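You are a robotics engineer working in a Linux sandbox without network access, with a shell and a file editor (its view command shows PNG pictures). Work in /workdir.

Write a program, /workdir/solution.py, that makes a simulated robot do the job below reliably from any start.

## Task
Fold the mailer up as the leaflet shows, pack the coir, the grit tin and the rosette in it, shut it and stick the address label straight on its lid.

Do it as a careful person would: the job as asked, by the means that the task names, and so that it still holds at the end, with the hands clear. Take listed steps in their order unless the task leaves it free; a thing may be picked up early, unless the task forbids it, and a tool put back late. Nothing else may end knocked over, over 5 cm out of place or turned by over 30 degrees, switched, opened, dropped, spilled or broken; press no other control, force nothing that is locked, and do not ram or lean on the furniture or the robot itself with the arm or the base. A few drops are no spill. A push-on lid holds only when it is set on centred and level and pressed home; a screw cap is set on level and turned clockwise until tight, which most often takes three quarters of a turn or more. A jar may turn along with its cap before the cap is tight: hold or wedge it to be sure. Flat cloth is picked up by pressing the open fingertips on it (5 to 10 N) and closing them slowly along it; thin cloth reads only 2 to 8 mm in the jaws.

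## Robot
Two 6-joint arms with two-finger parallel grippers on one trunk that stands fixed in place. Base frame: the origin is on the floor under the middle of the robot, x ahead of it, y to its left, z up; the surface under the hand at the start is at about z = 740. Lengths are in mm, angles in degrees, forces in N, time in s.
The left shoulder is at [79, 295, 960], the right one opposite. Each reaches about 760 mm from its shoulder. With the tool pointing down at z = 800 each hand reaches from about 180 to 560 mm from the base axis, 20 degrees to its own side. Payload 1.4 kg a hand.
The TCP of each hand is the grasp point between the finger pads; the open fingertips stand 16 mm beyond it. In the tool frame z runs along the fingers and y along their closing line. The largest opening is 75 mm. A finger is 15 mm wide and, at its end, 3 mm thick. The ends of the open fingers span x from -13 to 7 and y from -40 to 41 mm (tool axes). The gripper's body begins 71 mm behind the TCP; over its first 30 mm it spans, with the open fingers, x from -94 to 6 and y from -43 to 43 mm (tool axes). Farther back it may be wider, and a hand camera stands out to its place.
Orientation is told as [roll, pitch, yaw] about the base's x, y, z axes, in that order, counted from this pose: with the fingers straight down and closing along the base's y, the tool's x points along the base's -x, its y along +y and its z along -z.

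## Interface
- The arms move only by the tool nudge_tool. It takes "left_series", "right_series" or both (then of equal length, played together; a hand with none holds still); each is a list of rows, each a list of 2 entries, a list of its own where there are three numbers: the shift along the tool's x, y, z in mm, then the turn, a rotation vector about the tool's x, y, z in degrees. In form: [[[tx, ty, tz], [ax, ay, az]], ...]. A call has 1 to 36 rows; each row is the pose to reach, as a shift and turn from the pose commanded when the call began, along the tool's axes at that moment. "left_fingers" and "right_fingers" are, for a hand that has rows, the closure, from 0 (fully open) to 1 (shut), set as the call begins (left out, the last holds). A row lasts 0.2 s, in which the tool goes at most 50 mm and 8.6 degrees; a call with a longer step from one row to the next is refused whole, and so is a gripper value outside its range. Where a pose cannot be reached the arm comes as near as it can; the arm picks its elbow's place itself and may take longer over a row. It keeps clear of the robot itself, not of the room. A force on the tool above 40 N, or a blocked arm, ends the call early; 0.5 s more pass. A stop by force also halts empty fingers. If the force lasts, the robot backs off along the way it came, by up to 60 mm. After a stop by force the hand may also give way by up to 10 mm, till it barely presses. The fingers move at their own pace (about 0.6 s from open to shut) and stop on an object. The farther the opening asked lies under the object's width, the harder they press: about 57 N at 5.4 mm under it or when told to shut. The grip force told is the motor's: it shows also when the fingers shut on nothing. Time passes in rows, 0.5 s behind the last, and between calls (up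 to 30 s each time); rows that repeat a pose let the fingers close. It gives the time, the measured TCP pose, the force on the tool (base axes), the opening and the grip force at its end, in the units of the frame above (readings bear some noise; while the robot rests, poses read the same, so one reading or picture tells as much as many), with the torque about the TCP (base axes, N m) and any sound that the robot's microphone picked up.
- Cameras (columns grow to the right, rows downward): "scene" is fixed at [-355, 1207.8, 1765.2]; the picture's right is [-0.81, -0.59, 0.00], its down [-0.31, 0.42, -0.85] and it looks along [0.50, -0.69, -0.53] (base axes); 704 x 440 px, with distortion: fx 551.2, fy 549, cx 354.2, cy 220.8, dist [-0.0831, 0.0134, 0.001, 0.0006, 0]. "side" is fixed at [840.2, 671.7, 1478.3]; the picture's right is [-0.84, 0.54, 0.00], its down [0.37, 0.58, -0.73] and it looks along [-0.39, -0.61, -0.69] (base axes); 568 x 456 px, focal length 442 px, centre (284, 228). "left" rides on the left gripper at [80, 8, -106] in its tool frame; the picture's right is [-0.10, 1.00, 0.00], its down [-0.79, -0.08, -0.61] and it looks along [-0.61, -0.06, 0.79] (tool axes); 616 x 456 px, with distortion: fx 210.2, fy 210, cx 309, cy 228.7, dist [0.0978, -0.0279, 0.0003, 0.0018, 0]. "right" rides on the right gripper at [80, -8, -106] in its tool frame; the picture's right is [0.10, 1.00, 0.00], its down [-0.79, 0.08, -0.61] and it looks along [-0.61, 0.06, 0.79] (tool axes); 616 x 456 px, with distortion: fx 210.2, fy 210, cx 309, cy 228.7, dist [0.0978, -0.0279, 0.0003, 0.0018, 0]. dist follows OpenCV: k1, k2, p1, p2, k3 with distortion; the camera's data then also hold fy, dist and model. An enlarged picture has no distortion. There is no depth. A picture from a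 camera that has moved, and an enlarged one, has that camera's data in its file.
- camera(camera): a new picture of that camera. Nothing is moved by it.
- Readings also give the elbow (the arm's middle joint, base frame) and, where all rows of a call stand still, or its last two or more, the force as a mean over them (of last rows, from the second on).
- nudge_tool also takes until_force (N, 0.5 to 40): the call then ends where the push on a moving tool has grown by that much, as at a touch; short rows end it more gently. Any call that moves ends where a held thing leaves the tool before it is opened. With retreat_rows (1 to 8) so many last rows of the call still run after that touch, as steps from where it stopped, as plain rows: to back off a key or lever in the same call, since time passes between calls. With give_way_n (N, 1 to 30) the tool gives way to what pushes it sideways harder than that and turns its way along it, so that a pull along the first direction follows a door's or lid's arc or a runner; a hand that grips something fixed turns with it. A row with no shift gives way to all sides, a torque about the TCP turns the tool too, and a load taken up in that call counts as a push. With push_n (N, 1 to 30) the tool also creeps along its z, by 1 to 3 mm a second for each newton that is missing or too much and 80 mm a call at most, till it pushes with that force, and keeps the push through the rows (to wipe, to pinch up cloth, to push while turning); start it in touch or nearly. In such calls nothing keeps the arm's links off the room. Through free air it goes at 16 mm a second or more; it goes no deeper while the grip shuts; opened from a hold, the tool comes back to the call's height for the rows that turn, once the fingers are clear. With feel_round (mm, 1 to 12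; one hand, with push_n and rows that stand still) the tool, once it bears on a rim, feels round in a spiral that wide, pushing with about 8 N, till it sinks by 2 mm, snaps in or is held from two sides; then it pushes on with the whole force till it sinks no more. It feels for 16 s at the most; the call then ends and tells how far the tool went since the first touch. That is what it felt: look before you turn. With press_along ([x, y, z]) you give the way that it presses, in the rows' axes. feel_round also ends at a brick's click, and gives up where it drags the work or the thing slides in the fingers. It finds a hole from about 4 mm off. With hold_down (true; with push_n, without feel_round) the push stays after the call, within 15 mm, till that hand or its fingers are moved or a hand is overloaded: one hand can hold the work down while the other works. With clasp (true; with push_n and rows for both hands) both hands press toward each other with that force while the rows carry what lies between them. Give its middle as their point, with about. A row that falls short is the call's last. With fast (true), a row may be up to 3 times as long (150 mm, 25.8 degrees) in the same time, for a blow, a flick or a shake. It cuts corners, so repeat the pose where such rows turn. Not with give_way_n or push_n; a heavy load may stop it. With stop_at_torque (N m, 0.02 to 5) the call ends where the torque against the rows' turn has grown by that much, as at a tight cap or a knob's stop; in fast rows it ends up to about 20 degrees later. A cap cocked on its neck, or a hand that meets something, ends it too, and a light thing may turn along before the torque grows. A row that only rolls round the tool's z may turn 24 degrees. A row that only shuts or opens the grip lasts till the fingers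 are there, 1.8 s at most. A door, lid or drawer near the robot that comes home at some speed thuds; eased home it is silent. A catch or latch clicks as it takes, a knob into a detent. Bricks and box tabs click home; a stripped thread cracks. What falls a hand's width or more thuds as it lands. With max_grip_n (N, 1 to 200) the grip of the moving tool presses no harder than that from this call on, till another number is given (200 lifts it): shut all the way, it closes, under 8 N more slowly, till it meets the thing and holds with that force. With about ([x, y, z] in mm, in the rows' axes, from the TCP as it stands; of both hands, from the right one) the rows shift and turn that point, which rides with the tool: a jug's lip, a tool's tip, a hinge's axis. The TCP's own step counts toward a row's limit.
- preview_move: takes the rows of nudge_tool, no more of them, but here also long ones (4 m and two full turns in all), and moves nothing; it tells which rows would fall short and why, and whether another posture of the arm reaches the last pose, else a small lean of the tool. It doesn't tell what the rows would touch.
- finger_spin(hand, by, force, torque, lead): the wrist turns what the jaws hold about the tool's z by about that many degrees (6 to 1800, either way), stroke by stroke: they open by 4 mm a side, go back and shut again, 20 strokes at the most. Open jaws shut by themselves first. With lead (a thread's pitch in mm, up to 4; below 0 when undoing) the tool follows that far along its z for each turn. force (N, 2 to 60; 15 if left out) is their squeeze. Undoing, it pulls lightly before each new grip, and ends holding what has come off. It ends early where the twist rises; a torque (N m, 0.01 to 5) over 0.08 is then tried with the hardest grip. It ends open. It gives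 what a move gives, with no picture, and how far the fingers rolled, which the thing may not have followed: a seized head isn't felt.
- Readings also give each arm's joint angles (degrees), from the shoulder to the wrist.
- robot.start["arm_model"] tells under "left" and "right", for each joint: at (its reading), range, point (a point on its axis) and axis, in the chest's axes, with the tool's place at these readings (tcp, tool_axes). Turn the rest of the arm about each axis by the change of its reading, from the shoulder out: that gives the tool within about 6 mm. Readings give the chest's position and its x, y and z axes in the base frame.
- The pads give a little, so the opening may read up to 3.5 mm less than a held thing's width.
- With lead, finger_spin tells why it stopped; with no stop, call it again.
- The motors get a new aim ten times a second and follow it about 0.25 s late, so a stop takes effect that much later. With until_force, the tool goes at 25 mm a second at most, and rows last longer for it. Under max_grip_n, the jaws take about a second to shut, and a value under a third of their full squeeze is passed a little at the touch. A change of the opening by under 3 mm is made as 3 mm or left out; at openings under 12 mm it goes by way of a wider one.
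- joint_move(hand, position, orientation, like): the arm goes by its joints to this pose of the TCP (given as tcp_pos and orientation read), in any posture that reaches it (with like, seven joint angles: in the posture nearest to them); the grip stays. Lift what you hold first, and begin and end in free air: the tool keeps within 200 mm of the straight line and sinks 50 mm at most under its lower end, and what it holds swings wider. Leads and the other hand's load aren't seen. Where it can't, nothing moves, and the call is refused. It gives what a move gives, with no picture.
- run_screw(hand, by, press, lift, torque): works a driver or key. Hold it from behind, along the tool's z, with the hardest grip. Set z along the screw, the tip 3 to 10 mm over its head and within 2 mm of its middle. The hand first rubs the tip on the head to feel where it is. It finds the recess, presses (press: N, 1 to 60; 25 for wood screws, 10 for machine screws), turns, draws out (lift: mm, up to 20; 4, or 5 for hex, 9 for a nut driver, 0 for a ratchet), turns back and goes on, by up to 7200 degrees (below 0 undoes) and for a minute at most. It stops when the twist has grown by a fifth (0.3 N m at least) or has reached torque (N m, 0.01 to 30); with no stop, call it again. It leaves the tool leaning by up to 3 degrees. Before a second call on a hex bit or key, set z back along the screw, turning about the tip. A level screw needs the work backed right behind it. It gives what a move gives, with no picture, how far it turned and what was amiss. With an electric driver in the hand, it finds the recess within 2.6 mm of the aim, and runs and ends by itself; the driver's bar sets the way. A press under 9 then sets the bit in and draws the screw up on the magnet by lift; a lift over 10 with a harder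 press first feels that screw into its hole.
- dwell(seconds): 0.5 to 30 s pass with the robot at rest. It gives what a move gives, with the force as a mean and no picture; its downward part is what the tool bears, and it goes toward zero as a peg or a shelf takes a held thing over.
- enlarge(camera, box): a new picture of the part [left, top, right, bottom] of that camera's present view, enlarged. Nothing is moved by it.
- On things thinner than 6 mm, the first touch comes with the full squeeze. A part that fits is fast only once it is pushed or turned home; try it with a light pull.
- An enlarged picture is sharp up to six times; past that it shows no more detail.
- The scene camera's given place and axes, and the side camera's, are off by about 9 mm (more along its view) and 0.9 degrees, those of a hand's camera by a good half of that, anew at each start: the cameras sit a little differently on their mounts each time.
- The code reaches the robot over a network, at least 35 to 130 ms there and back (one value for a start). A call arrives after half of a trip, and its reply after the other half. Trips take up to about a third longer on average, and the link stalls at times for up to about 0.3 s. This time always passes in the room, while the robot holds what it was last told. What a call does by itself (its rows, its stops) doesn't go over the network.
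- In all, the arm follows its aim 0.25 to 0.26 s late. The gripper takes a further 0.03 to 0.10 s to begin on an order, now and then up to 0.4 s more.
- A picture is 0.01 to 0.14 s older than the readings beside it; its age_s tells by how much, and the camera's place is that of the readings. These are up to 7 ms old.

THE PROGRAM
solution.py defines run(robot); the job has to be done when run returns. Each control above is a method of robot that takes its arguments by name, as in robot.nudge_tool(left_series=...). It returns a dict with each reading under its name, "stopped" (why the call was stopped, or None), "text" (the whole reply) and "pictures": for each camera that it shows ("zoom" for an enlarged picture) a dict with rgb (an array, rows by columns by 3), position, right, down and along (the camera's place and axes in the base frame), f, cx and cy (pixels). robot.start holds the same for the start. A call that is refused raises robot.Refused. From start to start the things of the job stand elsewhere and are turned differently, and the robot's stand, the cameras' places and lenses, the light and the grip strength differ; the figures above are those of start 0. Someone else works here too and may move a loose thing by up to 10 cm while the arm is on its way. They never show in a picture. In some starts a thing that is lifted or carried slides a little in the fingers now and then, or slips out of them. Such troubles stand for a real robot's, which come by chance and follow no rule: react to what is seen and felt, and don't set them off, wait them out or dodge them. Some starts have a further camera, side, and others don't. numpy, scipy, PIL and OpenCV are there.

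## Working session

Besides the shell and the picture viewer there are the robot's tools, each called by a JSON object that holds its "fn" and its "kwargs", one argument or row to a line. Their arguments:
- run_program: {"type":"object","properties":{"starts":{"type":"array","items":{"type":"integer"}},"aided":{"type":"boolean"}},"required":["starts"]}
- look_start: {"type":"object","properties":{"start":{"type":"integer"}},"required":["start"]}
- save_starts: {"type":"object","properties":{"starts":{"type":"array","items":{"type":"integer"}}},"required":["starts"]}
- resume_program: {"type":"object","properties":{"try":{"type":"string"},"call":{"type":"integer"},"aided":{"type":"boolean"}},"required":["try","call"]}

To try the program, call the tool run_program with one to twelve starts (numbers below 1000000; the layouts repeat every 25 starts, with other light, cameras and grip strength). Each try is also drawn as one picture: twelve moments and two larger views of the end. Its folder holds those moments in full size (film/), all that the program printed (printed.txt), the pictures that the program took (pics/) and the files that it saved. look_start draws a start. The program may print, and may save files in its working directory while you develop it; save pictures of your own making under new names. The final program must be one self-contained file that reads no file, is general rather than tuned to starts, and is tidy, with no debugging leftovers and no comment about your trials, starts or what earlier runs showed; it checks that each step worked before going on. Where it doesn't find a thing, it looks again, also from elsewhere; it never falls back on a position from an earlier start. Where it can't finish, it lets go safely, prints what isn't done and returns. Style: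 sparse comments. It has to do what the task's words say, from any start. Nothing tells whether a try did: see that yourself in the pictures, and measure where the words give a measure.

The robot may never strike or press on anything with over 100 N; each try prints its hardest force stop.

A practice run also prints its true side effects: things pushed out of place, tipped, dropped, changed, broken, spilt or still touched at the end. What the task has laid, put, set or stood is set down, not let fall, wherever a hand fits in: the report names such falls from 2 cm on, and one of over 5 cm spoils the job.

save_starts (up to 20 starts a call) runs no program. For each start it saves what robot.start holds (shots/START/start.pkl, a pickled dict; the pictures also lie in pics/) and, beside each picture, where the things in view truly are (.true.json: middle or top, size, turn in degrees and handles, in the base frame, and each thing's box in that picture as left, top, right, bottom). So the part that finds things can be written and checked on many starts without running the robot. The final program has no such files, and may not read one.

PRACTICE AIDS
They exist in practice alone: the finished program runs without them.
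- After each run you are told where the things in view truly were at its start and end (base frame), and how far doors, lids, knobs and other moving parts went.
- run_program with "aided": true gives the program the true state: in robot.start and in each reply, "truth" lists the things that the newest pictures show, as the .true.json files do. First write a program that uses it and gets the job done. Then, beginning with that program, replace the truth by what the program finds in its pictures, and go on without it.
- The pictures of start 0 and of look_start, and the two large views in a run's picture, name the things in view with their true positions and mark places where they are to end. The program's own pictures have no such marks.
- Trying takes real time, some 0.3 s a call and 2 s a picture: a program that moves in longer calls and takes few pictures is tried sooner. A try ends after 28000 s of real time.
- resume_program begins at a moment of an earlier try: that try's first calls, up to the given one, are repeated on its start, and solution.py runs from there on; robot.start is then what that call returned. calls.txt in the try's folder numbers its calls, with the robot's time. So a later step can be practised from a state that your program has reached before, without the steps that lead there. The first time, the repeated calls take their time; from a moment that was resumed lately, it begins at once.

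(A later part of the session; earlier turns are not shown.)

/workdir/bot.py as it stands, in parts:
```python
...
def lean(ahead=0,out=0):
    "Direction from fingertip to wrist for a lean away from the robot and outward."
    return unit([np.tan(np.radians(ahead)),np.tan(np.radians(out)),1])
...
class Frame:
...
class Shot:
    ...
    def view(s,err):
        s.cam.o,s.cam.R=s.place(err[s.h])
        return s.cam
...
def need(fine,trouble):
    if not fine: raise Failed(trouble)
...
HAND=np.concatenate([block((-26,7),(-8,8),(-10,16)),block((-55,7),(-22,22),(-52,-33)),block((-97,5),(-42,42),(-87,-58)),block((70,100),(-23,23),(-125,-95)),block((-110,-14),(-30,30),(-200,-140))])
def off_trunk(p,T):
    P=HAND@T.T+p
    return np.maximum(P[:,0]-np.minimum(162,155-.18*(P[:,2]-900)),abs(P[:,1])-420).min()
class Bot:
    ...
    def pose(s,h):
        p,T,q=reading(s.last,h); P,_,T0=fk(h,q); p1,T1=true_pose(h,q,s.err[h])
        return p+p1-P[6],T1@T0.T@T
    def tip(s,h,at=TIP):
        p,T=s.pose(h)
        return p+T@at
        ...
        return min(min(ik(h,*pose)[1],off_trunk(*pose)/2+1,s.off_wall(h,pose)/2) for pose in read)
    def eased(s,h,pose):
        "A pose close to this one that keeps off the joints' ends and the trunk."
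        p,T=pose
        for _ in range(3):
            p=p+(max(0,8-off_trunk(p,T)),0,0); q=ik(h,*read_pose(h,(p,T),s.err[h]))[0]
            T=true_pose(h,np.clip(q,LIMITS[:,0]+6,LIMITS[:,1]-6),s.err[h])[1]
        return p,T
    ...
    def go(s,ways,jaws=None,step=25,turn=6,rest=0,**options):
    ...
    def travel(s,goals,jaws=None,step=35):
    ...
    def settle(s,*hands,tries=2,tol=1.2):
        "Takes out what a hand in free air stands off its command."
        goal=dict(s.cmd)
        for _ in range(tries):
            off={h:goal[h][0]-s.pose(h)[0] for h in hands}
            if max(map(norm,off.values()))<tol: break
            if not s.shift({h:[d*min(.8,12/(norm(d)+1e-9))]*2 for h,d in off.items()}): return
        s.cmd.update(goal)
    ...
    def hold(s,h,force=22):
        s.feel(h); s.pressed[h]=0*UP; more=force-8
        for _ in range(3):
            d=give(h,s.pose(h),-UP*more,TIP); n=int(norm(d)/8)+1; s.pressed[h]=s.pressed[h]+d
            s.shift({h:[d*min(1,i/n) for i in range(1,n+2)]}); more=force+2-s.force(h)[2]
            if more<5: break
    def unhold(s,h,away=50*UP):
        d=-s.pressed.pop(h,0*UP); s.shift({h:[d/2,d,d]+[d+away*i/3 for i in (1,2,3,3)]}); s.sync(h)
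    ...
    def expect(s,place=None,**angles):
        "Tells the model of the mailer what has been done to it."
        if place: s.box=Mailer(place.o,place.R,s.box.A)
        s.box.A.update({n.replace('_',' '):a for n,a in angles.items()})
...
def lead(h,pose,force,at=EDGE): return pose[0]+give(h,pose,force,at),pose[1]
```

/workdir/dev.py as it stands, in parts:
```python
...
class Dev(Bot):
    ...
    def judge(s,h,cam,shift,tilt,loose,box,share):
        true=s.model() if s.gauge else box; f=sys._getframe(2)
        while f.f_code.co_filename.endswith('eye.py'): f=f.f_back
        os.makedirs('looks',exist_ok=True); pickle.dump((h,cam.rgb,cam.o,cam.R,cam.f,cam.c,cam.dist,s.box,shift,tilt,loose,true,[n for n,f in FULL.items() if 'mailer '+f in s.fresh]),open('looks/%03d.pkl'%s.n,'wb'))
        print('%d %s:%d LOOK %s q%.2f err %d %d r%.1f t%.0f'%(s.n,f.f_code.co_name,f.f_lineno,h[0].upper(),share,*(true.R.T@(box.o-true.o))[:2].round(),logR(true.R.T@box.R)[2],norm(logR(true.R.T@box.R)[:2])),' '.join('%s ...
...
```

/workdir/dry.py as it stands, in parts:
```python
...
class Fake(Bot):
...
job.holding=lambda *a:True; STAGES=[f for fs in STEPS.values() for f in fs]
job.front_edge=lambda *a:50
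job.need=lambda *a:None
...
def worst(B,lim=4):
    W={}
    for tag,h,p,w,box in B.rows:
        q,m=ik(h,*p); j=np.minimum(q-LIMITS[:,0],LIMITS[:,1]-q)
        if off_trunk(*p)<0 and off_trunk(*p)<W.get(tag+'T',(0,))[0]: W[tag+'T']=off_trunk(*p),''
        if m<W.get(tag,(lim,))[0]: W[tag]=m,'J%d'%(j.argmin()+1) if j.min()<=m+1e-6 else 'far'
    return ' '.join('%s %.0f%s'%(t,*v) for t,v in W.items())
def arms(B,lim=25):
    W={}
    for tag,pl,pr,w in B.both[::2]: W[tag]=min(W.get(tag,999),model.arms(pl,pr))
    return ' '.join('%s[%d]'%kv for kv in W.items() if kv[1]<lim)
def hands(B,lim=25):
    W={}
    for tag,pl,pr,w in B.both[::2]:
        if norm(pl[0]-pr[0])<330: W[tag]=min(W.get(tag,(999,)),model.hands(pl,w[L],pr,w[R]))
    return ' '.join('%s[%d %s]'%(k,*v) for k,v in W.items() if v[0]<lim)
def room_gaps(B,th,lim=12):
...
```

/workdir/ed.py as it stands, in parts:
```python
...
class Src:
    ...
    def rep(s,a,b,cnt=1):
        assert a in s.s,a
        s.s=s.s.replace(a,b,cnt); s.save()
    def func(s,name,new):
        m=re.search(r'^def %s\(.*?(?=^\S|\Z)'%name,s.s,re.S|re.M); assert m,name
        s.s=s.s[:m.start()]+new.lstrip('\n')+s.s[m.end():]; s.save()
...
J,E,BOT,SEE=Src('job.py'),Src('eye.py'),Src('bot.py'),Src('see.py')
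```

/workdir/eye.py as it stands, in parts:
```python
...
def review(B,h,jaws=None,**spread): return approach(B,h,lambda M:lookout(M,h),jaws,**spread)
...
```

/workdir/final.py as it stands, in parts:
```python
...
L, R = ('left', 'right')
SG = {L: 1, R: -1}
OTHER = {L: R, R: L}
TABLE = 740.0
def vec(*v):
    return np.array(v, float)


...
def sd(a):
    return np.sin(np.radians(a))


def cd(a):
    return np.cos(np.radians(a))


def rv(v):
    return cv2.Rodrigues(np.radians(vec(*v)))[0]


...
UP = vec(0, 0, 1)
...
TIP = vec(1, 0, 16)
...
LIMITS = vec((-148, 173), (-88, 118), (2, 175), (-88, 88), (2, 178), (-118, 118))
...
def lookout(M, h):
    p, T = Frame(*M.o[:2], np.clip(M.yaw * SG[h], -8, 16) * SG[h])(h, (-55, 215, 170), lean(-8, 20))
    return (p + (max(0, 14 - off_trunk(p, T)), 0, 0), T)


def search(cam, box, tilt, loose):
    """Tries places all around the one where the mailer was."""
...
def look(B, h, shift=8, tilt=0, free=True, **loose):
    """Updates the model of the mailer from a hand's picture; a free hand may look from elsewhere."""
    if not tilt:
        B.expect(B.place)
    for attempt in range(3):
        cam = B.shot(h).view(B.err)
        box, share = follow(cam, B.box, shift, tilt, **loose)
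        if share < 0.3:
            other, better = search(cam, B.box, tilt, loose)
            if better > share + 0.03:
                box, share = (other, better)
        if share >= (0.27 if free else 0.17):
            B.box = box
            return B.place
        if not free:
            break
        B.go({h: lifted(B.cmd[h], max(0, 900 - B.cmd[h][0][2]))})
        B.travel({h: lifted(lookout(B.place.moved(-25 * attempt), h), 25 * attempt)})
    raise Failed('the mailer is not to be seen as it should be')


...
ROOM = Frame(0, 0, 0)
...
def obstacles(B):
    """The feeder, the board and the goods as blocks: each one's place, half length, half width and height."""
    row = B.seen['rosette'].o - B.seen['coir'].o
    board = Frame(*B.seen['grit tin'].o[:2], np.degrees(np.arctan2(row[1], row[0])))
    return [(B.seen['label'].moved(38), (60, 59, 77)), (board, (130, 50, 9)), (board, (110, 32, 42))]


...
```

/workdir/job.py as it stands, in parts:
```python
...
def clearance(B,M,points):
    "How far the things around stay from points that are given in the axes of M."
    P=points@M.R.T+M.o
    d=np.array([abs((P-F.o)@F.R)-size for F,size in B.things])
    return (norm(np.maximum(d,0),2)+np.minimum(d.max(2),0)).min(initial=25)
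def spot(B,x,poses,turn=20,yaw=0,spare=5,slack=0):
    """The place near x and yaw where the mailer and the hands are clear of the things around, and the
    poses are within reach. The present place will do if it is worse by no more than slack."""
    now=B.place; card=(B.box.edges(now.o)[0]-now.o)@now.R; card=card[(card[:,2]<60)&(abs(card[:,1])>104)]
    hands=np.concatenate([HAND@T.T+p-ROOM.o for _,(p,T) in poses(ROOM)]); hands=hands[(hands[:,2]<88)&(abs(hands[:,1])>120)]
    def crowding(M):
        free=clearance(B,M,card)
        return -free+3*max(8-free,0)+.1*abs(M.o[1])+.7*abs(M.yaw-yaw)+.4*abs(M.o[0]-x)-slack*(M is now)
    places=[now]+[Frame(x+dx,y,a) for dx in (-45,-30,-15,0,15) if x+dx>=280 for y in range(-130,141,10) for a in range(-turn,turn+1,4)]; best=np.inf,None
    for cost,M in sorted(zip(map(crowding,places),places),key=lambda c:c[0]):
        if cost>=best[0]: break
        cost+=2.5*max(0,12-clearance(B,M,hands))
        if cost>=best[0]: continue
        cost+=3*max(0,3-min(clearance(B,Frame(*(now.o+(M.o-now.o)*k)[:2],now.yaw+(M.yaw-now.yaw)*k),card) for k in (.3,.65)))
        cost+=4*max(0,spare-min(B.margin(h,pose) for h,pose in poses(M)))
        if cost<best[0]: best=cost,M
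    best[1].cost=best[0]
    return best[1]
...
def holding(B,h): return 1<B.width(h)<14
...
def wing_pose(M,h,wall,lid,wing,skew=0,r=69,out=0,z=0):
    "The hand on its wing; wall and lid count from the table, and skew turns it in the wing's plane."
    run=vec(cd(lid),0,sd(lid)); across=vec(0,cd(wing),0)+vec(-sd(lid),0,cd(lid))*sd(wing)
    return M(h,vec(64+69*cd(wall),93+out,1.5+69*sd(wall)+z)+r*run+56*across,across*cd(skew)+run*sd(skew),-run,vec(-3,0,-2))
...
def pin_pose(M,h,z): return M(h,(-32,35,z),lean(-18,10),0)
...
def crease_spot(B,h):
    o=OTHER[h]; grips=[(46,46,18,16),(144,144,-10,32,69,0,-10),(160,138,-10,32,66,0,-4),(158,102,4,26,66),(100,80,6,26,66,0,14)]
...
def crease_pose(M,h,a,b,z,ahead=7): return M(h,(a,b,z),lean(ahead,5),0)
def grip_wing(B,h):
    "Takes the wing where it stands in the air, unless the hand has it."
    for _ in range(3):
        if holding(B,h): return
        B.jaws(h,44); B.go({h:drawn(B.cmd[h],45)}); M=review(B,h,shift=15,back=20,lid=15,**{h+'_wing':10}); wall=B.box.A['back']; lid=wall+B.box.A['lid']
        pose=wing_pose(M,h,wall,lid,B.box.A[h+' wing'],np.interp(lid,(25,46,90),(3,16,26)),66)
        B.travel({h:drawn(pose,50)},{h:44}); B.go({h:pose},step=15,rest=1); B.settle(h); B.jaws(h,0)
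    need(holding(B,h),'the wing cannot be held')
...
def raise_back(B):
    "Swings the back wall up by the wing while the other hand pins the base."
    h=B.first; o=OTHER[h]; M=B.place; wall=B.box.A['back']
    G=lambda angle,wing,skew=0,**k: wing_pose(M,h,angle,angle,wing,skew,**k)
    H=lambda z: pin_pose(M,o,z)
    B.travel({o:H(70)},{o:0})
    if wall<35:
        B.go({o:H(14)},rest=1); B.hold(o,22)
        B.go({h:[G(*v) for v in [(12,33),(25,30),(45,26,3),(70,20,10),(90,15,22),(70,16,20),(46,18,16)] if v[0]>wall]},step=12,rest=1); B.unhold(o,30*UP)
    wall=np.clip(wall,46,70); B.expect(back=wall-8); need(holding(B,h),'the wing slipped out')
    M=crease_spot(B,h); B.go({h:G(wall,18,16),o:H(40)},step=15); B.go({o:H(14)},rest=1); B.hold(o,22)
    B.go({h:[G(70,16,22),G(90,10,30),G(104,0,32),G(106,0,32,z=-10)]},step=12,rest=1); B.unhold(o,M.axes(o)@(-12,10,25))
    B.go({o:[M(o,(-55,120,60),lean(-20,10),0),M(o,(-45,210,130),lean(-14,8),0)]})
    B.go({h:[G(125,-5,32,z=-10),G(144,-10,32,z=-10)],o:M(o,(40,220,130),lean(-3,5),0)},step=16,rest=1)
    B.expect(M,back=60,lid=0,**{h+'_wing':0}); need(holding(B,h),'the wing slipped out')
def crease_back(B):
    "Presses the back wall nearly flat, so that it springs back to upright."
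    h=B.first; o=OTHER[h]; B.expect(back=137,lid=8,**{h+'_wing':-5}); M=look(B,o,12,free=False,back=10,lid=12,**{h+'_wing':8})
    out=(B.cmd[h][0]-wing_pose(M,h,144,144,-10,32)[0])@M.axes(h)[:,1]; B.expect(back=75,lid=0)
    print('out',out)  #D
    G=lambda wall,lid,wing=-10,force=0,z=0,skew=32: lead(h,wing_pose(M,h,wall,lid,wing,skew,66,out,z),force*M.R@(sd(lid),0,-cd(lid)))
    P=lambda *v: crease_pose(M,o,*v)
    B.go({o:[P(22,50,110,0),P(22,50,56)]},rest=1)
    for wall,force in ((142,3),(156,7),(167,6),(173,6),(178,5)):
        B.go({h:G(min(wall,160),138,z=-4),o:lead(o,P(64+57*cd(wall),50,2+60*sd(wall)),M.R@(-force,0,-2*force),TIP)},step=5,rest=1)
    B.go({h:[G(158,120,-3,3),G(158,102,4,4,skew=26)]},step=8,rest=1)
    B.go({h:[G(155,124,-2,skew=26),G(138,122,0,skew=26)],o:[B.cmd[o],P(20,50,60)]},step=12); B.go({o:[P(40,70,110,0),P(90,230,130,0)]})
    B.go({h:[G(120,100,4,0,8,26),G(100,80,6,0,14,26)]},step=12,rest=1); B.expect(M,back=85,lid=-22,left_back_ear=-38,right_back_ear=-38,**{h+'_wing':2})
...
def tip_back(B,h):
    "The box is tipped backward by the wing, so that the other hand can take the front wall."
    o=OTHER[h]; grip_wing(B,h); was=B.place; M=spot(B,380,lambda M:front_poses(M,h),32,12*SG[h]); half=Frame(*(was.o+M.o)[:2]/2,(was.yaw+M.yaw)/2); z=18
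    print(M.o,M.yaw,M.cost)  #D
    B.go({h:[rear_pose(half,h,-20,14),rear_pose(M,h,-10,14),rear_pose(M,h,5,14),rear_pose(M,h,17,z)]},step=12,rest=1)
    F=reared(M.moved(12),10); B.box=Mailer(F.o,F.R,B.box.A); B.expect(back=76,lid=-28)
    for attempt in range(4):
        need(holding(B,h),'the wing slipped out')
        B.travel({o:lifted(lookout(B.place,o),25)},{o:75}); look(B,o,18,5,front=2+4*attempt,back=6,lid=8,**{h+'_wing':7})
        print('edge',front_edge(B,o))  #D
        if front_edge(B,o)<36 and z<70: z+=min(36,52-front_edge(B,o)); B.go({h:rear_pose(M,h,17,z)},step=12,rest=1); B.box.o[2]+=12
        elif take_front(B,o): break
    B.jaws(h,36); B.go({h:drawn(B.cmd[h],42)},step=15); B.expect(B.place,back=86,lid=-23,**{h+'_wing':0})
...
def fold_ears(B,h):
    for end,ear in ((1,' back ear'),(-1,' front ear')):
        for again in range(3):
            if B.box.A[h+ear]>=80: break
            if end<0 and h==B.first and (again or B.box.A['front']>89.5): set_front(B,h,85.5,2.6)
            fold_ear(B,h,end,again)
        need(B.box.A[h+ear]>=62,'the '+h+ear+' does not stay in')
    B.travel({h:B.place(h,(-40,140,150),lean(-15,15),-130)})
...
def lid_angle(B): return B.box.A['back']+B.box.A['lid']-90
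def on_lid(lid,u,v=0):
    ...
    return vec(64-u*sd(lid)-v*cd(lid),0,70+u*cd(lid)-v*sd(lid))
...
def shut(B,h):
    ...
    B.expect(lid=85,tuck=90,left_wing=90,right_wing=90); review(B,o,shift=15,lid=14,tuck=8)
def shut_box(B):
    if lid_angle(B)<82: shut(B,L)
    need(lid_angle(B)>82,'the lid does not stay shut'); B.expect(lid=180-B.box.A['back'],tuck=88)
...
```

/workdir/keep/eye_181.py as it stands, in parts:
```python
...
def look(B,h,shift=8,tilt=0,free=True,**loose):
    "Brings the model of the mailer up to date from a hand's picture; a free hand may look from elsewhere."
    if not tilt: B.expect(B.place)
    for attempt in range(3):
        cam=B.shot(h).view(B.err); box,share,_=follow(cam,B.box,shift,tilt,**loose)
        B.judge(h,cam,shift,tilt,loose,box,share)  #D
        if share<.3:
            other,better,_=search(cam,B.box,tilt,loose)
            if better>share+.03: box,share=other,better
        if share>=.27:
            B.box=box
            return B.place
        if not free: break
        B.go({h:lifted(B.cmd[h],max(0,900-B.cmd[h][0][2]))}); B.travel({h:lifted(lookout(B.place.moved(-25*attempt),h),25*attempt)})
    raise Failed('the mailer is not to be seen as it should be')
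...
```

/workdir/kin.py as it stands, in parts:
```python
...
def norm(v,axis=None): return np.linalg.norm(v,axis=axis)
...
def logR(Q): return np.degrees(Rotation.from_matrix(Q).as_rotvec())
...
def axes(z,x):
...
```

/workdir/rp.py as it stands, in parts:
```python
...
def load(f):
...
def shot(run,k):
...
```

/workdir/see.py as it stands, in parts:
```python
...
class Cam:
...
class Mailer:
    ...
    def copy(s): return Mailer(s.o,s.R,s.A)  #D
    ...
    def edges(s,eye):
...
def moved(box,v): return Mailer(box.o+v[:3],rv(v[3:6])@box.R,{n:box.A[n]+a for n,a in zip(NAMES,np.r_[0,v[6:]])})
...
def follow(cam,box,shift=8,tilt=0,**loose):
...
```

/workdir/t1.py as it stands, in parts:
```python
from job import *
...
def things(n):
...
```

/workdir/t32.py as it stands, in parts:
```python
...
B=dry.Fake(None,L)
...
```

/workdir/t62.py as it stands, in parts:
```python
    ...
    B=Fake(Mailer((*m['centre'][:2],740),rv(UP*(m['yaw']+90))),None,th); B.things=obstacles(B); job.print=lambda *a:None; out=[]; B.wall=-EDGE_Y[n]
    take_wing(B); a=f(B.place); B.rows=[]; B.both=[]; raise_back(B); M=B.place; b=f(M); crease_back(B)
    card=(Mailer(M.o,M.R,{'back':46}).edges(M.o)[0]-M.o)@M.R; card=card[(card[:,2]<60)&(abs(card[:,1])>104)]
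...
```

```bash
cd /workdir && cat ed.py && cat > e1.py <<'EOF'
from ed import *
J.rep('''    return (norm(np.maximum(d,0),2)+np.minimum(d.max(2),0)).min(initial=25)
''','''    return (norm(np.maximum(d,0),2)+np.minimum(d.max(2),0)).min(initial=25)
def flaps(B):
    "Points on the low parts that stand out at the mailer's sides, in its axes."
    M=B.place; card=(B.box.edges(M.o)[0]-M.o)@M.R
    return card[(card[:,2]<60)&(abs(card[:,1])>104)]
def partway(M,T,k): return Frame(*(M.o+(T.o-M.o)*k)[:2],M.yaw+(T.yaw-M.yaw)*k)
def detour(B,T):
    "A place halfway to T by which the mailer keeps off the things around."
    M=B.place; card=flaps(B); half=partway(M,T,.5)
    def free(b): return sum(clearance(B,partway(half.moved(0,b),end,k),card) for end in (M,T) for k in (0,.3,.6))-abs(b)/3
    return half.moved(0,max(range(-30,31,10),key=free))
''')
J.rep('''    now=B.place; card=(B.box.edges(now.o)[0]-now.o)@now.R; card=card[(card[:,2]<60)&(abs(card[:,1])>104)]
''','''    now=B.place; card=flaps(B)
''')
J.rep('clearance(B,Frame(*(now.o+(M.o-now.o)*k)[:2],now.yaw+(M.yaw-now.yaw)*k),card)','clearance(B,partway(now,M,k),card)')
J.rep('half=Frame(*(was.o+M.o)[:2]/2,(was.yaw+M.yaw)/2)','half=partway(was,M,.5)')
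J.rep('''    M=crease_spot(B,h); B.go({h:G(wall,18,16),o:H(40)},step=15); B.go({o:H(14)},rest=1); B.hold(o,22)
    B.go({h:[G(70,16,22),G(90,10,30),G(104,0,32),G(106,0,32,z=-10)]},step=12,rest=1); B.unhold(o,M.axes(o)@(-12,10,25))
''','''    M=crease_spot(B,h); via=detour(B,M); B.go({h:[wing_pose(via,h,wall,wall,18,16),G(wall,18,16)],o:[pin_pose(via,o,40),H(40)]},step=15,rest=1)
    lag=(G(wall,18,16)[0]-B.pose(h)[0])@M.R[:,0]; M=M.moved(-np.clip(lag-4,0,20)); B.go({o:H(14)},rest=1); B.hold(o,22)
    print('lag',lag,M.o,M.yaw,via.o)  #D
    B.go({h:[G(70,16,22),G(90,10,30),G(104,0,32),wing_pose(M,h,117,104,0,32,z=-6)]},step=12,rest=1); B.unhold(o,M.axes(o)@(-12,10,25))
''')
J.rep('''    B.go({h:[G(125,-5,32,z=-10),G(144,-10,32,z=-10)],o:M(o,(40,220,130),lean(-3,5),0)},step=16,rest=1)
''','''    B.go({h:[G(125,-5,32,z=-10),B.eased(h,G(144,-10,32,z=-10),2)],o:crease_view(M,o)},step=16,rest=1)
''')
J.rep('''def grip_wing(B,h):''','''def crease_view(M,h): return M(h,(40,220,130),lean(-3,5),0)
def grip_wing(B,h):''')
J.func('crease_back','''def swung_over(B,h):
    "Looks how far the back wall has swung over; the lid may have bent in its stead."
    cam=B.shot(OTHER[h]).view(B.err); M=B.place; fits=[]
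    for wall,lid in ((137,8),(98,57)):
        B.expect(M,back=wall,lid=lid,**{h+'_wing':-5}); fits.append(follow(cam,B.box,12,back=10,lid=12,**{h+'_wing':8}))
    box,share=max(fits,key=lambda f:f[1])
    B.judge(OTHER[h],cam,12,0,{'back':10,'lid':12,h+'_wing':8},box,share)  #D
    B.expect(back=60,lid=0); need(share>.17,'the mailer is not to be seen as it should be'); B.expect(Frame(*box.o[:2],logR(box.R)[2]))
    return box.A['back']>97
def crease_back(B):
    "Presses the back wall nearly flat, so that it springs back to upright."
    h=B.first; o=OTHER[h]
    G=lambda wall,lid,wing=-10,force=0,z=0,skew=32: lead(h,wing_pose(M,h,wall,lid,wing,skew,66,out,z),force*M.R@(sd(lid),0,-cd(lid)))
    P=lambda *v: crease_pose(M,o,*v)
    for _ in range(3):
        need(holding(B,h) and swung_over(B,h),'the back wall does not swing over'); M=B.place; heights=[]
        out=(B.cmd[h][0]-wing_pose(M,h,144,144,-10,32)[0])@M.axes(h)[:,1]; B.expect(back=75); B.go({o:[P(22,50,110,0),P(22,50,56)]},rest=1)
        for wall,force in ((142,3),(156,7),(167,6),(173,6),(178,5)):
            B.go({h:G(min(wall,160),138,z=-4),o:lead(o,P(64+57*cd(wall),50,2+60*sd(wall)),M.R@(-force,0,-2*force),TIP)},step=5,rest=1)
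            heights.append(B.tip(o)[2]-TABLE)
        if min(heights)<32: break
        B.go({h:G(144,138,z=-8),o:[P(20,50,70),P(22,60,120,0),crease_view(M,o)]},step=15,rest=1)
    need(min(heights)<50,'the back wall cannot be pressed down')
    B.go({h:[G(158,120,-3,3),G(158,102,4,4,skew=26)]},step=8,rest=1)
    B.go({h:[G(155,124,-2,skew=26),G(138,122,0,skew=26)],o:[B.cmd[o],P(20,50,60)]},step=12); B.go({o:[P(40,70,110,0),P(90,230,130,0)]})
    B.go({h:[G(120,100,4,0,8,26),G(100,80,6,0,14,26)]},step=12,rest=1); B.expect(M,back=85,lid=-22,left_back_ear=-38,right_back_ear=-38,**{h+'_wing':2})
''')
J.func('shut_box','''def press_lid(B,h):
    "Presses a nearly shut lid home near its front edge."
    M=B.place; lid=lid_angle(B); Q=lambda lid,gap: M(h,on_lid(lid,96,-gap)+(0,30,0),lean(-3,20),0)
    B.travel({h:Q(lid,65)},{h:0}); B.go({h:Q(lid,8)},rest=1); B.settle(h); B.go({h:Q(92,-3)},step=5,rest=1); B.hold(h,18); B.unhold(h,70*UP)
    B.expect(lid=177-B.box.A['back'],tuck=90); review(B,h,shift=10,lid=8,tuck=8)
def shut_box(B):
    if lid_angle(B)<66: shut(B,L)
    for _ in range(3):
        if 60<lid_angle(B)<85: press_lid(B,R)
    need(lid_angle(B)>82,'the lid does not stay shut'); B.expect(lid=180-B.box.A['back'],tuck=88)
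''')
BOT.rep('def eased(s,h,pose):','def eased(s,h,pose,spare=6):')
BOT.rep("max(0,8-off_trunk(p,T)),0,0); q=ik","max(0,spare+2-off_trunk(p,T)),0,0); q=ik")
BOT.rep('LIMITS[:,0]+6,LIMITS[:,1]-6','LIMITS[:,0]+spare,LIMITS[:,1]-spare')
EOF
python3 e1.py && grep -n "free=False\|free=\|if free\|not free" job.py eye.py
```

```text
import re
class Src:
    def __init__(s,f): s.f=f; s.s=open(f).read()
    def rep(s,a,b,cnt=1):
        assert a in s.s,a
        s.s=s.s.replace(a,b,cnt); s.save()
    def func(s,name,new):
        m=re.search(r'^def %s\(.*?(?=^\S|\Z)'%name,s.s,re.S|re.M); assert m,name
        s.s=s.s[:m.start()]+new.lstrip('\n')+s.s[m.end():]; s.save()
    def save(s): open(s.f,'w').write(s.s)
J,E,BOT,SEE=Src('job.py'),Src('eye.py'),Src('bot.py'),Src('see.py')
job.py:23:        free=clearance(B,M,card)
eye.py:50:def look(B,h,shift=8,tilt=0,free=True,**loose):
eye.py:59:        if share>=(.27 if free else .17):
eye.py:62:        if not free: break
```

```bash
cd /workdir && cat > e2.py <<'EOF'
from ed import *
J.rep('''    for _ in range(3):
        need(holding(B,h) and swung_over''','''    for again in range(3):
        if again: B.go({h:G(144,138,z=-8),o:[P(20,50,70),P(22,60,120,0),crease_view(M,o)]},step=15,rest=1)
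        need(holding(B,h) and swung_over''')
J.rep('''        if min(heights)<32: break
        B.go({h:G(144,138,z=-8),o:[P(20,50,70),P(22,60,120,0),crease_view(M,o)]},step=15,rest=1)
''','''        if min(heights)<32: break
''')
E.rep('def look(B,h,shift=8,tilt=0,free=True,**loose):','def look(B,h,shift=8,tilt=0,**loose):')
E.rep('''a hand's picture; a free hand may look from elsewhere."''','''a hand's picture, if need be from elsewhere."''')
E.rep('if share>=(.27 if free else .17):','if share>=.27:')
E.rep('''        if not free: break
''','')
EOF
python3 e2.py && cat > t64.py <<'EOF'
import sys,glob,pickle,re
from job import *
import dev
runs=sorted(glob.glob('runs/17[69]_*')+glob.glob('runs/18[012]_*'))[int(sys.argv[1])::2]
for r in runs:
    try: k=int(re.search(r'^(\d+) crease_back:\d+ LOOK',open(r+'/log.txt').read(),re.M)[1])
    except Exception: continue
    h,rgb,o,Rr,f,c,dist,box,shift,tilt,loose,true,_=pickle.load(open(r+'/looks/%03d.pkl'%k,'rb'))
    cam=Cam(dict(rgb=rgb,position=o,right=Rr[:,0],down=Rr[:,1],along=Rr[:,2],f=f[0],fy=f[1],cx=c[0],cy=c[1],dist=dist)); out=[]
    for wall,lid in ((137,8),(98,57)):
        b=Mailer(box.o,box.R,box.A|{'back':wall,'lid':lid}); fb,sh=follow(cam,b,12,**loose); out.append((sh,fb.A['back'],fb.A['lid'],*(true.R.T@(fb.o-true.o))[:2]))
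    print(r[5:],' | '.join('%.2f %3.0f %3.0f e%2.0f %2.0f'%v for v in out),'<<<' if out[1][0]>out[0][0]-.03 else '',flush=True)
EOF
python3 t64.py 0 > o1.txt & python3 t64.py 1 > o2.txt; wait; cat o1.txt o2.txt | sort
```

```text
176_start25 0.37 137  12 e-0 -3 | 0.24  94  70 e 1 -3 
176_start27 0.38 139   9 e-2 -3 | 0.31 135  14 e-3 -3 
176_start29 0.28 129   3 e 1 -1 | 0.32 103  53 e-0 -1 <<<
176_start30 0.35 134  15 e 1  4 | 0.33 131  18 e-0  4 <<<
176_start31 0.31 135  12 e-1 -1 | 0.13  94  51 e-17 -15 
176_start32 0.40 137  12 e 1 -1 | 0.35 136  13 e 1 -1 
176_start33 0.42 138   9 e 1 -1 | 0.28  94  69 e 2 -0 
176_start34 0.32 137  13 e-1  0 | 0.22  97  75 e 3  0 
176_start35 0.43 135  14 e-0 -1 | 0.28  96  52 e 3 -1 
176_start37 0.31 137  10 e-2 -1 | 0.24 117  44 e 1 -1 
176_start45 0.32 135  13 e 1  1 | 0.26 111  55 e 1  1 
176_start49 0.43 137  10 e 4  3 | 0.35 133  17 e 2  4 
179_start50 0.37 136  12 e-1 -2 | 0.24 118  43 e 0 -2 
179_start52 0.31 135  12 e 1 -4 | 0.23 101  71 e 2 -2 
179_start54 0.36 133   3 e-2 -1 | 0.23 110  61 e-9  8 
179_start55 0.29 136  10 e-0  3 | 0.20  95  73 e 0  2 
179_start56 0.44 136  11 e 2 -1 | 0.30 110  52 e 2 -1 
179_start57 0.37 137  10 e 1 -1 | 0.25 115  49 e 3 -1 
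179_start59 0.29 137  12 e-0 -0 | 0.24 133  18 e 1 -2 
179_start62 0.30 138   9 e 2 -3 | 0.22  99  64 e 4 -2 
179_start66 0.35 137  11 e 2 -2 | 0.24  93  71 e 2 -2 
179_start70 0.47 134  14 e-1  1 | 0.29  92  72 e-1  1 
179_start72 0.33 137  11 e-1 -2 | 0.24 110  54 e 1 -2 
179_start74 0.36 134  15 e 4  3 | 0.31 131  19 e 3  3 
180_start51 0.43 136  11 e 2 -1 | 0.29  97  74 e 2 -1 
180_start53 0.30 135  10 e 0 -2 | 0.24 105  53 e 2 -1 
180_start60 0.44 136  13 e 1 -2 | 0.29 100  48 e 3 -2 
180_start61 0.29 137  10 e 2 -3 | 0.18 116  56 e-10  8 
180_start65 0.29 136  13 e 0 -1 | 0.17 105  73 e-8  7 
180_start67 0.45 135  13 e-0  1 | 0.40 133  16 e-1  1 
180_start68 0.42 135  12 e 1  0 | 0.25 102  64 e 2 -1 
180_start69 0.30 134  14 e 3 -0 | 0.23 119  60 e 3 -1 
180_start71 0.45 138  10 e 2 -2 | 0.32 110  52 e 3 -1 
180_start77 0.39 137  11 e 1 -2 | 0.17 103  48 e-13 11 
180_start82 0.29 136  12 e-0 -1 | 0.21 120  40 e 2 -1 
180_start87 0.39 137  10 e 2 -2 | 0.26  93  71 e 4 -2 
181_start28 0.43 137  11 e 2 -2 | 0.26  98  64 e 3 -1 
181_start36 0.25 137  11 e 3 -3 | 0.15  99  63 e-12 11 
181_start40 0.44 138  10 e 1 -2 | 0.32 111  56 e 2 -1 
181_start42 0.41 136  11 e 0  2 | 0.30  97  75 e 1  2 
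181_start75 0.39 135  14 e-1 -2 | 0.25 110  55 e-0 -3 
181_start79 0.27 104  53 e-0 -0 | 0.30 102  55 e-1 -2 <<<
181_start80 0.33 135  13 e 1  4 | 0.17 110  68 e-19 -10 
181_start81 0.36 135  12 e 1  1 | 0.27 104  57 e 1  1 
181_start84 0.21 111  46 e 1  1 | 0.24 101  56 e 1  0 <<<
181_start85 0.26 136  13 e 2 -0 | 0.16 108  66 e-9  9 
181_start95 0.43 136  10 e-0 -3 | 0.27 102  65 e 2 -3 
181_start99 0.42 135  13 e 3 -0 | 0.35 132  18 e 2  0 
182_start101 0.45 135  13 e-1 -1 | 0.27 113  49 e 1 -1 
182_start102 0.32 138   9 e-0 -2 | 0.25 117  44 e 2 -2 
182_start106 0.44 136  12 e-0  2 | 0.28 102  68 e 0  3 
182_start108 0.43 137   9 e 1 -2 | 0.30 112  51 e 2 -3 
182_start109 0.37 116  38 e 0  2 | 0.35 111  43 e-1  0 <<<
182_start110 0.31 136  13 e 1 -2 | 0.17  98  53 e-12 11 
182_start113 0.34 136  12 e 0 -3 | 0.21 107  59 e 1 -2 
182_start114 0.41 136  10 e 2 -3 | 0.26  91  73 e 4 -3 
182_start116 0.38 138   9 e 1 -4 | 0.28 123  34 e 1 -3 
182_start123 0.35 136  12 e-0 -2 | 0.19 104  86 e-1 19 
182_start124 0.32 134  15 e 4  2 | 0.17 104  59 e-10  2 
182_start79 0.26 109  45 e-2 -1 | 0.28 108  47 e-3 -1 <<<
```

```bash
cd /workdir && sed -i 's/^job.front_edge=lambda \*a:50/job.front_edge=lambda *a:50; job.swung_over=lambda *a:True/' dry.py && (python3 t62.py 0 1 2 3 4 5 6 7 8 9 10 11 12 > o1.txt & python3 t62.py 13 14 15 16 17 18 19 20 21 22 23 24 > o2.txt; wait); cat o1.txt o2.txt; cat > t65.py <<'EOF'
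from dry import *
job.print=lambda *a:None
for x,y,a in ((404,14,2),(426,0,-4),(440,20,8),(390,0,-10)):
  for lid in (66,80):
    th=t1.things(11); B=Fake(Mailer((x,y,740),rv(UP*a),{'back':90,'front':90,'lid':lid,'tuck':98}),L,th); B.things=obstacles(B)
    for h in SG: B.cmd[h]=lookout(B.place,h)
    press_lid(B,R); print(x,y,a,lid,worst(B,8),arms(B),hands(B),room_gaps(B,th))
# retry of the crease, and a lagging box
import itertools
for n,place in ((4,(367,92,7)),(9,(379,76,1)),(13,(405,40,4)),(17,(405,-10,-4))):
    th=t1.things(n); h=R if n==17 else L; B=Fake(Mailer((*place[:2],740),rv(UP*place[2]),{'back':137}),h,th); B.things=obstacles(B); M=B.place
    B.cmd[h]=wing_pose(M,h,144,144,-10,32,z=-10); B.cmd[OTHER[h]]=crease_view(M,OTHER[h]); B.tip=lambda h:vec(0,0,785)
    crease_back(B); print(n,worst(B,3),arms(B),hands(B),room_gaps(B,th))
EOF
python3 t65.py
```

```text
0 l 310,20,20 405,50,4 clear 23 | raise_back:127L 4J3 |  |  | 
1 r 295,-20,-4 390,-10,-4 clear 25 |  |  |  | raise_back:129R[0 feeder/cam] raise_back:132R[7 feeder/cam] crease_back:159R[8 feeder/cam]
2 l 295,30,-0 405,-30,4 clear 9 |  |  |  | 
3 l 310,60,-0 405,20,4 clear 24 |  |  |  | 
4 l 310,70,-0 390,100,8 clear 15 | raise_back:134L 2J6 crease_back:153R -7far crease_back:155L -1J6 crease_back:155R -6far crease_back:159L 3J6 crease_back:160L 2J6 crease_back:160R -7far |  |  | 
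5 r 310,-80,-4 390,-70,-4 clear 11 | raise_back:134R 4J6 crease_back:153L 5far crease_back:155R 4J6 |  |  | raise_back:129R[3 feeder/cam] crease_back:159R[5 feeder/cam] crease_back:160R[7 feeder/cam]
6 l 295,30,-4 405,-50,8 clear 12 |  |  |  | 
7 l 310,60,-0 405,40,4 clear 25 |  |  |  | 
8 l 295,40,-0 405,0,4 clear 25 |  |  |  | 
9 l 310,90,4 390,90,8 clear 15 | raise_back:134L 5J6 crease_back:153R -4far crease_back:155L 5J6 crease_back:155R -3far crease_back:160R -3far |  |  | 
10 l 295,40,-4 405,0,4 clear 25 |  |  |  | 
11 l 310,60,-0 405,50,4 clear 20 |  |  |  | 
12 l 310,60,-0 405,40,4 clear 20 |  |  |  | 
13 l 310,60,-0 405,40,4 clear 25 |  |  |  | 
14 l 310,60,-0 405,20,4 clear 25 |  |  |  | 
15 l 310,60,-0 405,20,4 clear 25 |  |  |  | 
16 r 295,-40,4 405,0,-4 clear 25 |  |  |  | 
17 r 295,-20,-8 405,-10,-4 clear 25 | raise_back:126LT -1 |  |  | raise_back:129R[-1 feeder/cam] crease_back:159R[1 feeder/cam] crease_back:160R[3 feeder/cam] crease_back:161R[3 feeder/cam]
18 l 310,50,4 405,30,4 clear 20 |  |  |  | 
19 r 310,-60,-0 405,-20,-4 clear 25 |  |  |  | 
20 r 280,-10,4 405,-30,-4 clear 22 | raise_back:126LT -12 raise_back:127LT -5 |  |  | 
21 r 295,-40,4 405,-20,-8 clear 23 | raise_back:134R 5J3 |  |  | raise_back:129R[2 feeder/cam] crease_back:159R[6 feeder/stalk] crease_back:160R[9 feeder/stalk]
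22 l 295,40,-0 405,10,4 clear 25 |  |  |  | 
23 l 310,60,-0 405,10,4 clear 25 |  |  |  | 
24 r 310,-60,-0 405,-10,-0 clear 23 |  |  |  | 
404 14 2 66    
404 14 2 80    
426 0 -4 66    
426 0 -4 80    
440 20 8 66    
440 20 8 80    
390 0 -10 66    
390 0 -10 80    
4 crease_back:155LT -15 crease_back:155L -3J6 crease_back:151LT -6 crease_back:151L -2J6 crease_back:159L 1J6 crease_back:160L -1J6   
9 crease_back:155L -8J6 crease_back:151L -8J6 crease_back:159L -4J6 crease_back:160L -6J6   
13    
17    crease_back:159R[0 feeder/cam] crease_back:160R[3 feeder/cam] crease_back:161R[2 feeder/cam]
```

```bash
cd /workdir && cat > e3.py <<'EOF'
from ed import *
J.func('detour','''def detour(B,T,pose):
    "A place halfway to T by which the mailer, and a hand that holds it in this pose, keep off the things around."
    M=B.place; half=partway(M,T,.5); p,A=pose(ROOM); parts=flaps(B),HAND@A.T+p-ROOM.o
    def free(b): return sum(clearance(B,partway(half.moved(0,b),end,k),part) for end in (M,T) for k in (0,.3,.6) for part in parts)-abs(b)/3
    return half.moved(0,max(range(-30,31,10),key=free))
''')
J.rep('''M=crease_spot(B,h); via=detour(B,M); B.go({h:[wing_pose(via,h,wall,wall,18,16),G(wall,18,16)],o:[pin_pose(via,o,40),H(40)]},step=15,rest=1)
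    lag=(G(wall,18,16)[0]-B.pose(h)[0])''','''M=crease_spot(B,h); held=lambda F: wing_pose(F,h,wall,wall,18,16); via=detour(B,M,held)
    B.go({h:[held(via),held(M)],o:[pin_pose(via,o,40),H(40)]},step=15,rest=1)
    lag=(held(M)[0]-B.pose(h)[0])''')
EOF
python3 e3.py; sed -i 's/    take_wing(B); a=f(B.place); B.rows=\[\]/    take_wing(B); a=f(B.place); job.print=lambda *v:(v[0]=="lag") and print("  via %.0f"%(v[4][1]-(v[2][1]+y0)\/2),end=" "); y0=B.place.o[1]; B.rows=[]/' t62.py; (python3 t62.py 0 1 2 3 4 5 6 7 8 9 10 11 12 > o1.txt & python3 t62.py 13 14 15 16 17 18 19 20 21 22 23 24 > o2.txt; wait); cat o1.txt o2.txt
```

```text
  via 0 0 l 310,20,20 405,50,4 clear 23 | raise_back:127L 4J3 |  |  | 
  via 20 1 r 295,-20,-4 390,-10,-4 clear 25 |  |  |  | raise_back:130R[4 feeder/cam] raise_back:133R[7 feeder/cam] crease_back:160R[8 feeder/cam]
  via -30 2 l 295,30,-0 405,-30,4 clear 9 |  |  |  | 
  via 0 3 l 310,60,-0 405,20,4 clear 24 |  |  |  | 
  via 30 4 l 310,70,-0 390,100,8 clear 15 | raise_back:135L 2J6 crease_back:154R -7far crease_back:156L -1J6 crease_back:156R -6far crease_back:160L 3J6 crease_back:161L 2J6 crease_back:161R -7far |  |  | 
  via -10 5 r 310,-80,-4 390,-70,-4 clear 11 | raise_back:135R 4J6 crease_back:154L 5far crease_back:156R 4J6 |  |  | crease_back:160R[5 feeder/cam] crease_back:161R[7 feeder/cam]
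  via -30 6 l 295,30,-4 405,-50,8 clear 12 |  |  |  | 
  via 0 7 l 310,60,-0 405,40,4 clear 25 |  |  |  | 
  via 0 8 l 295,40,-0 405,0,4 clear 25 |  |  |  | 
  via 20 9 l 310,90,4 390,90,8 clear 15 | raise_back:135L 5J6 crease_back:154R -4far crease_back:156L 5J6 crease_back:156R -3far crease_back:161R -3far |  |  | 
  via 0 10 l 295,40,-4 405,0,4 clear 25 |  |  |  | 
  via 0 11 l 310,60,-0 405,50,4 clear 20 |  |  |  | 
  via 0 12 l 310,60,-0 405,40,4 clear 20 |  |  |  | 
  via 0 13 l 310,60,-0 405,40,4 clear 25 |  |  |  | 
  via 0 14 l 310,60,-0 405,20,4 clear 25 |  |  |  | 
  via 0 15 l 310,60,-0 405,20,4 clear 25 |  |  |  | 
  via 30 16 r 295,-40,4 405,0,-4 clear 25 |  |  |  | 
  via 0 17 r 295,-20,-8 405,-10,-4 clear 25 | raise_back:126LT -1 |  |  | raise_back:130R[1 feeder/cam] crease_back:160R[1 feeder/cam] crease_back:161R[3 feeder/cam] crease_back:162R[3 feeder/cam]
  via 0 18 l 310,50,4 405,30,4 clear 20 |  |  |  | 
  via 10 19 r 310,-60,-0 405,-20,-4 clear 25 |  |  |  | 
  via 0 20 r 280,-10,4 405,-30,-4 clear 22 | raise_back:126LT -12 raise_back:127LT -5 |  |  | 
  via 0 21 r 295,-40,4 405,-20,-8 clear 23 | raise_back:135R 5J3 |  |  | crease_back:160R[6 feeder/stalk] crease_back:161R[9 feeder/stalk]
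  via 0 22 l 295,40,-0 405,10,4 clear 25 |  |  |  | 
  via 0 23 l 310,60,-0 405,10,4 clear 25 |  |  |  | 
  via 0 24 r 310,-60,-0 405,-10,-0 clear 23 |  |  |  | 
```

```bash
cd /workdir && for r in runs/183_*; do echo "$r $(tail -1 $r/calls.txt) : $(cat $r/printed.txt | tr '\n' ';' | cut -c1-200)"; done; python3 - <<'EOF'
import cv2,numpy as np,glob
ims=[]
for r in sorted(glob.glob('/workdir/runs/183_*')):
    fs=sorted(glob.glob(r+'/pics/*_left.png')); im=cv2.imread(fs[-1])[0:300,60:460].copy(); cv2.putText(im,r[-4:],(5,20),0,.6,(0,255,255),2); ims.append(im)
cv2.imwrite('/workdir/v/a.png',np.vstack([np.hstack(ims[i:i+4]) for i in (0,4,8)]))
EOF
```

```text
runs/183_start1000 615 1080.1 s camera : 
runs/183_start1001 566 942.2 s camera : 
runs/183_start1002 596 1023.2 s camera : 
runs/183_start1003 593 974.6 s camera : 
runs/183_start1004 431 943.5 s nudge_tool : raising the back wall: a hand did not get through: out of reach;the front wall, the ears and the first side wall: the left back ear does not stay in;the front wall, the ears and the first side wall: t
runs/183_start1005 587 954.8 s camera : 
runs/183_start1006 612 1050.4 s camera : 
runs/183_start1007 589 1009.0 s camera : 
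runs/183_start1008 587 1002.5 s camera : 
runs/183_start1009 651 1071.8 s camera : 
runs/183_start1010 623 1077.7 s camera : 
runs/183_start1011 555 970.6 s nudge_tool : shutting the box: the lid does not stay shut;shutting the box: a hand did not get through: out of reach;shutting the box: a hand did not get through: out of reach;not done: shutting the box; sticking 
```

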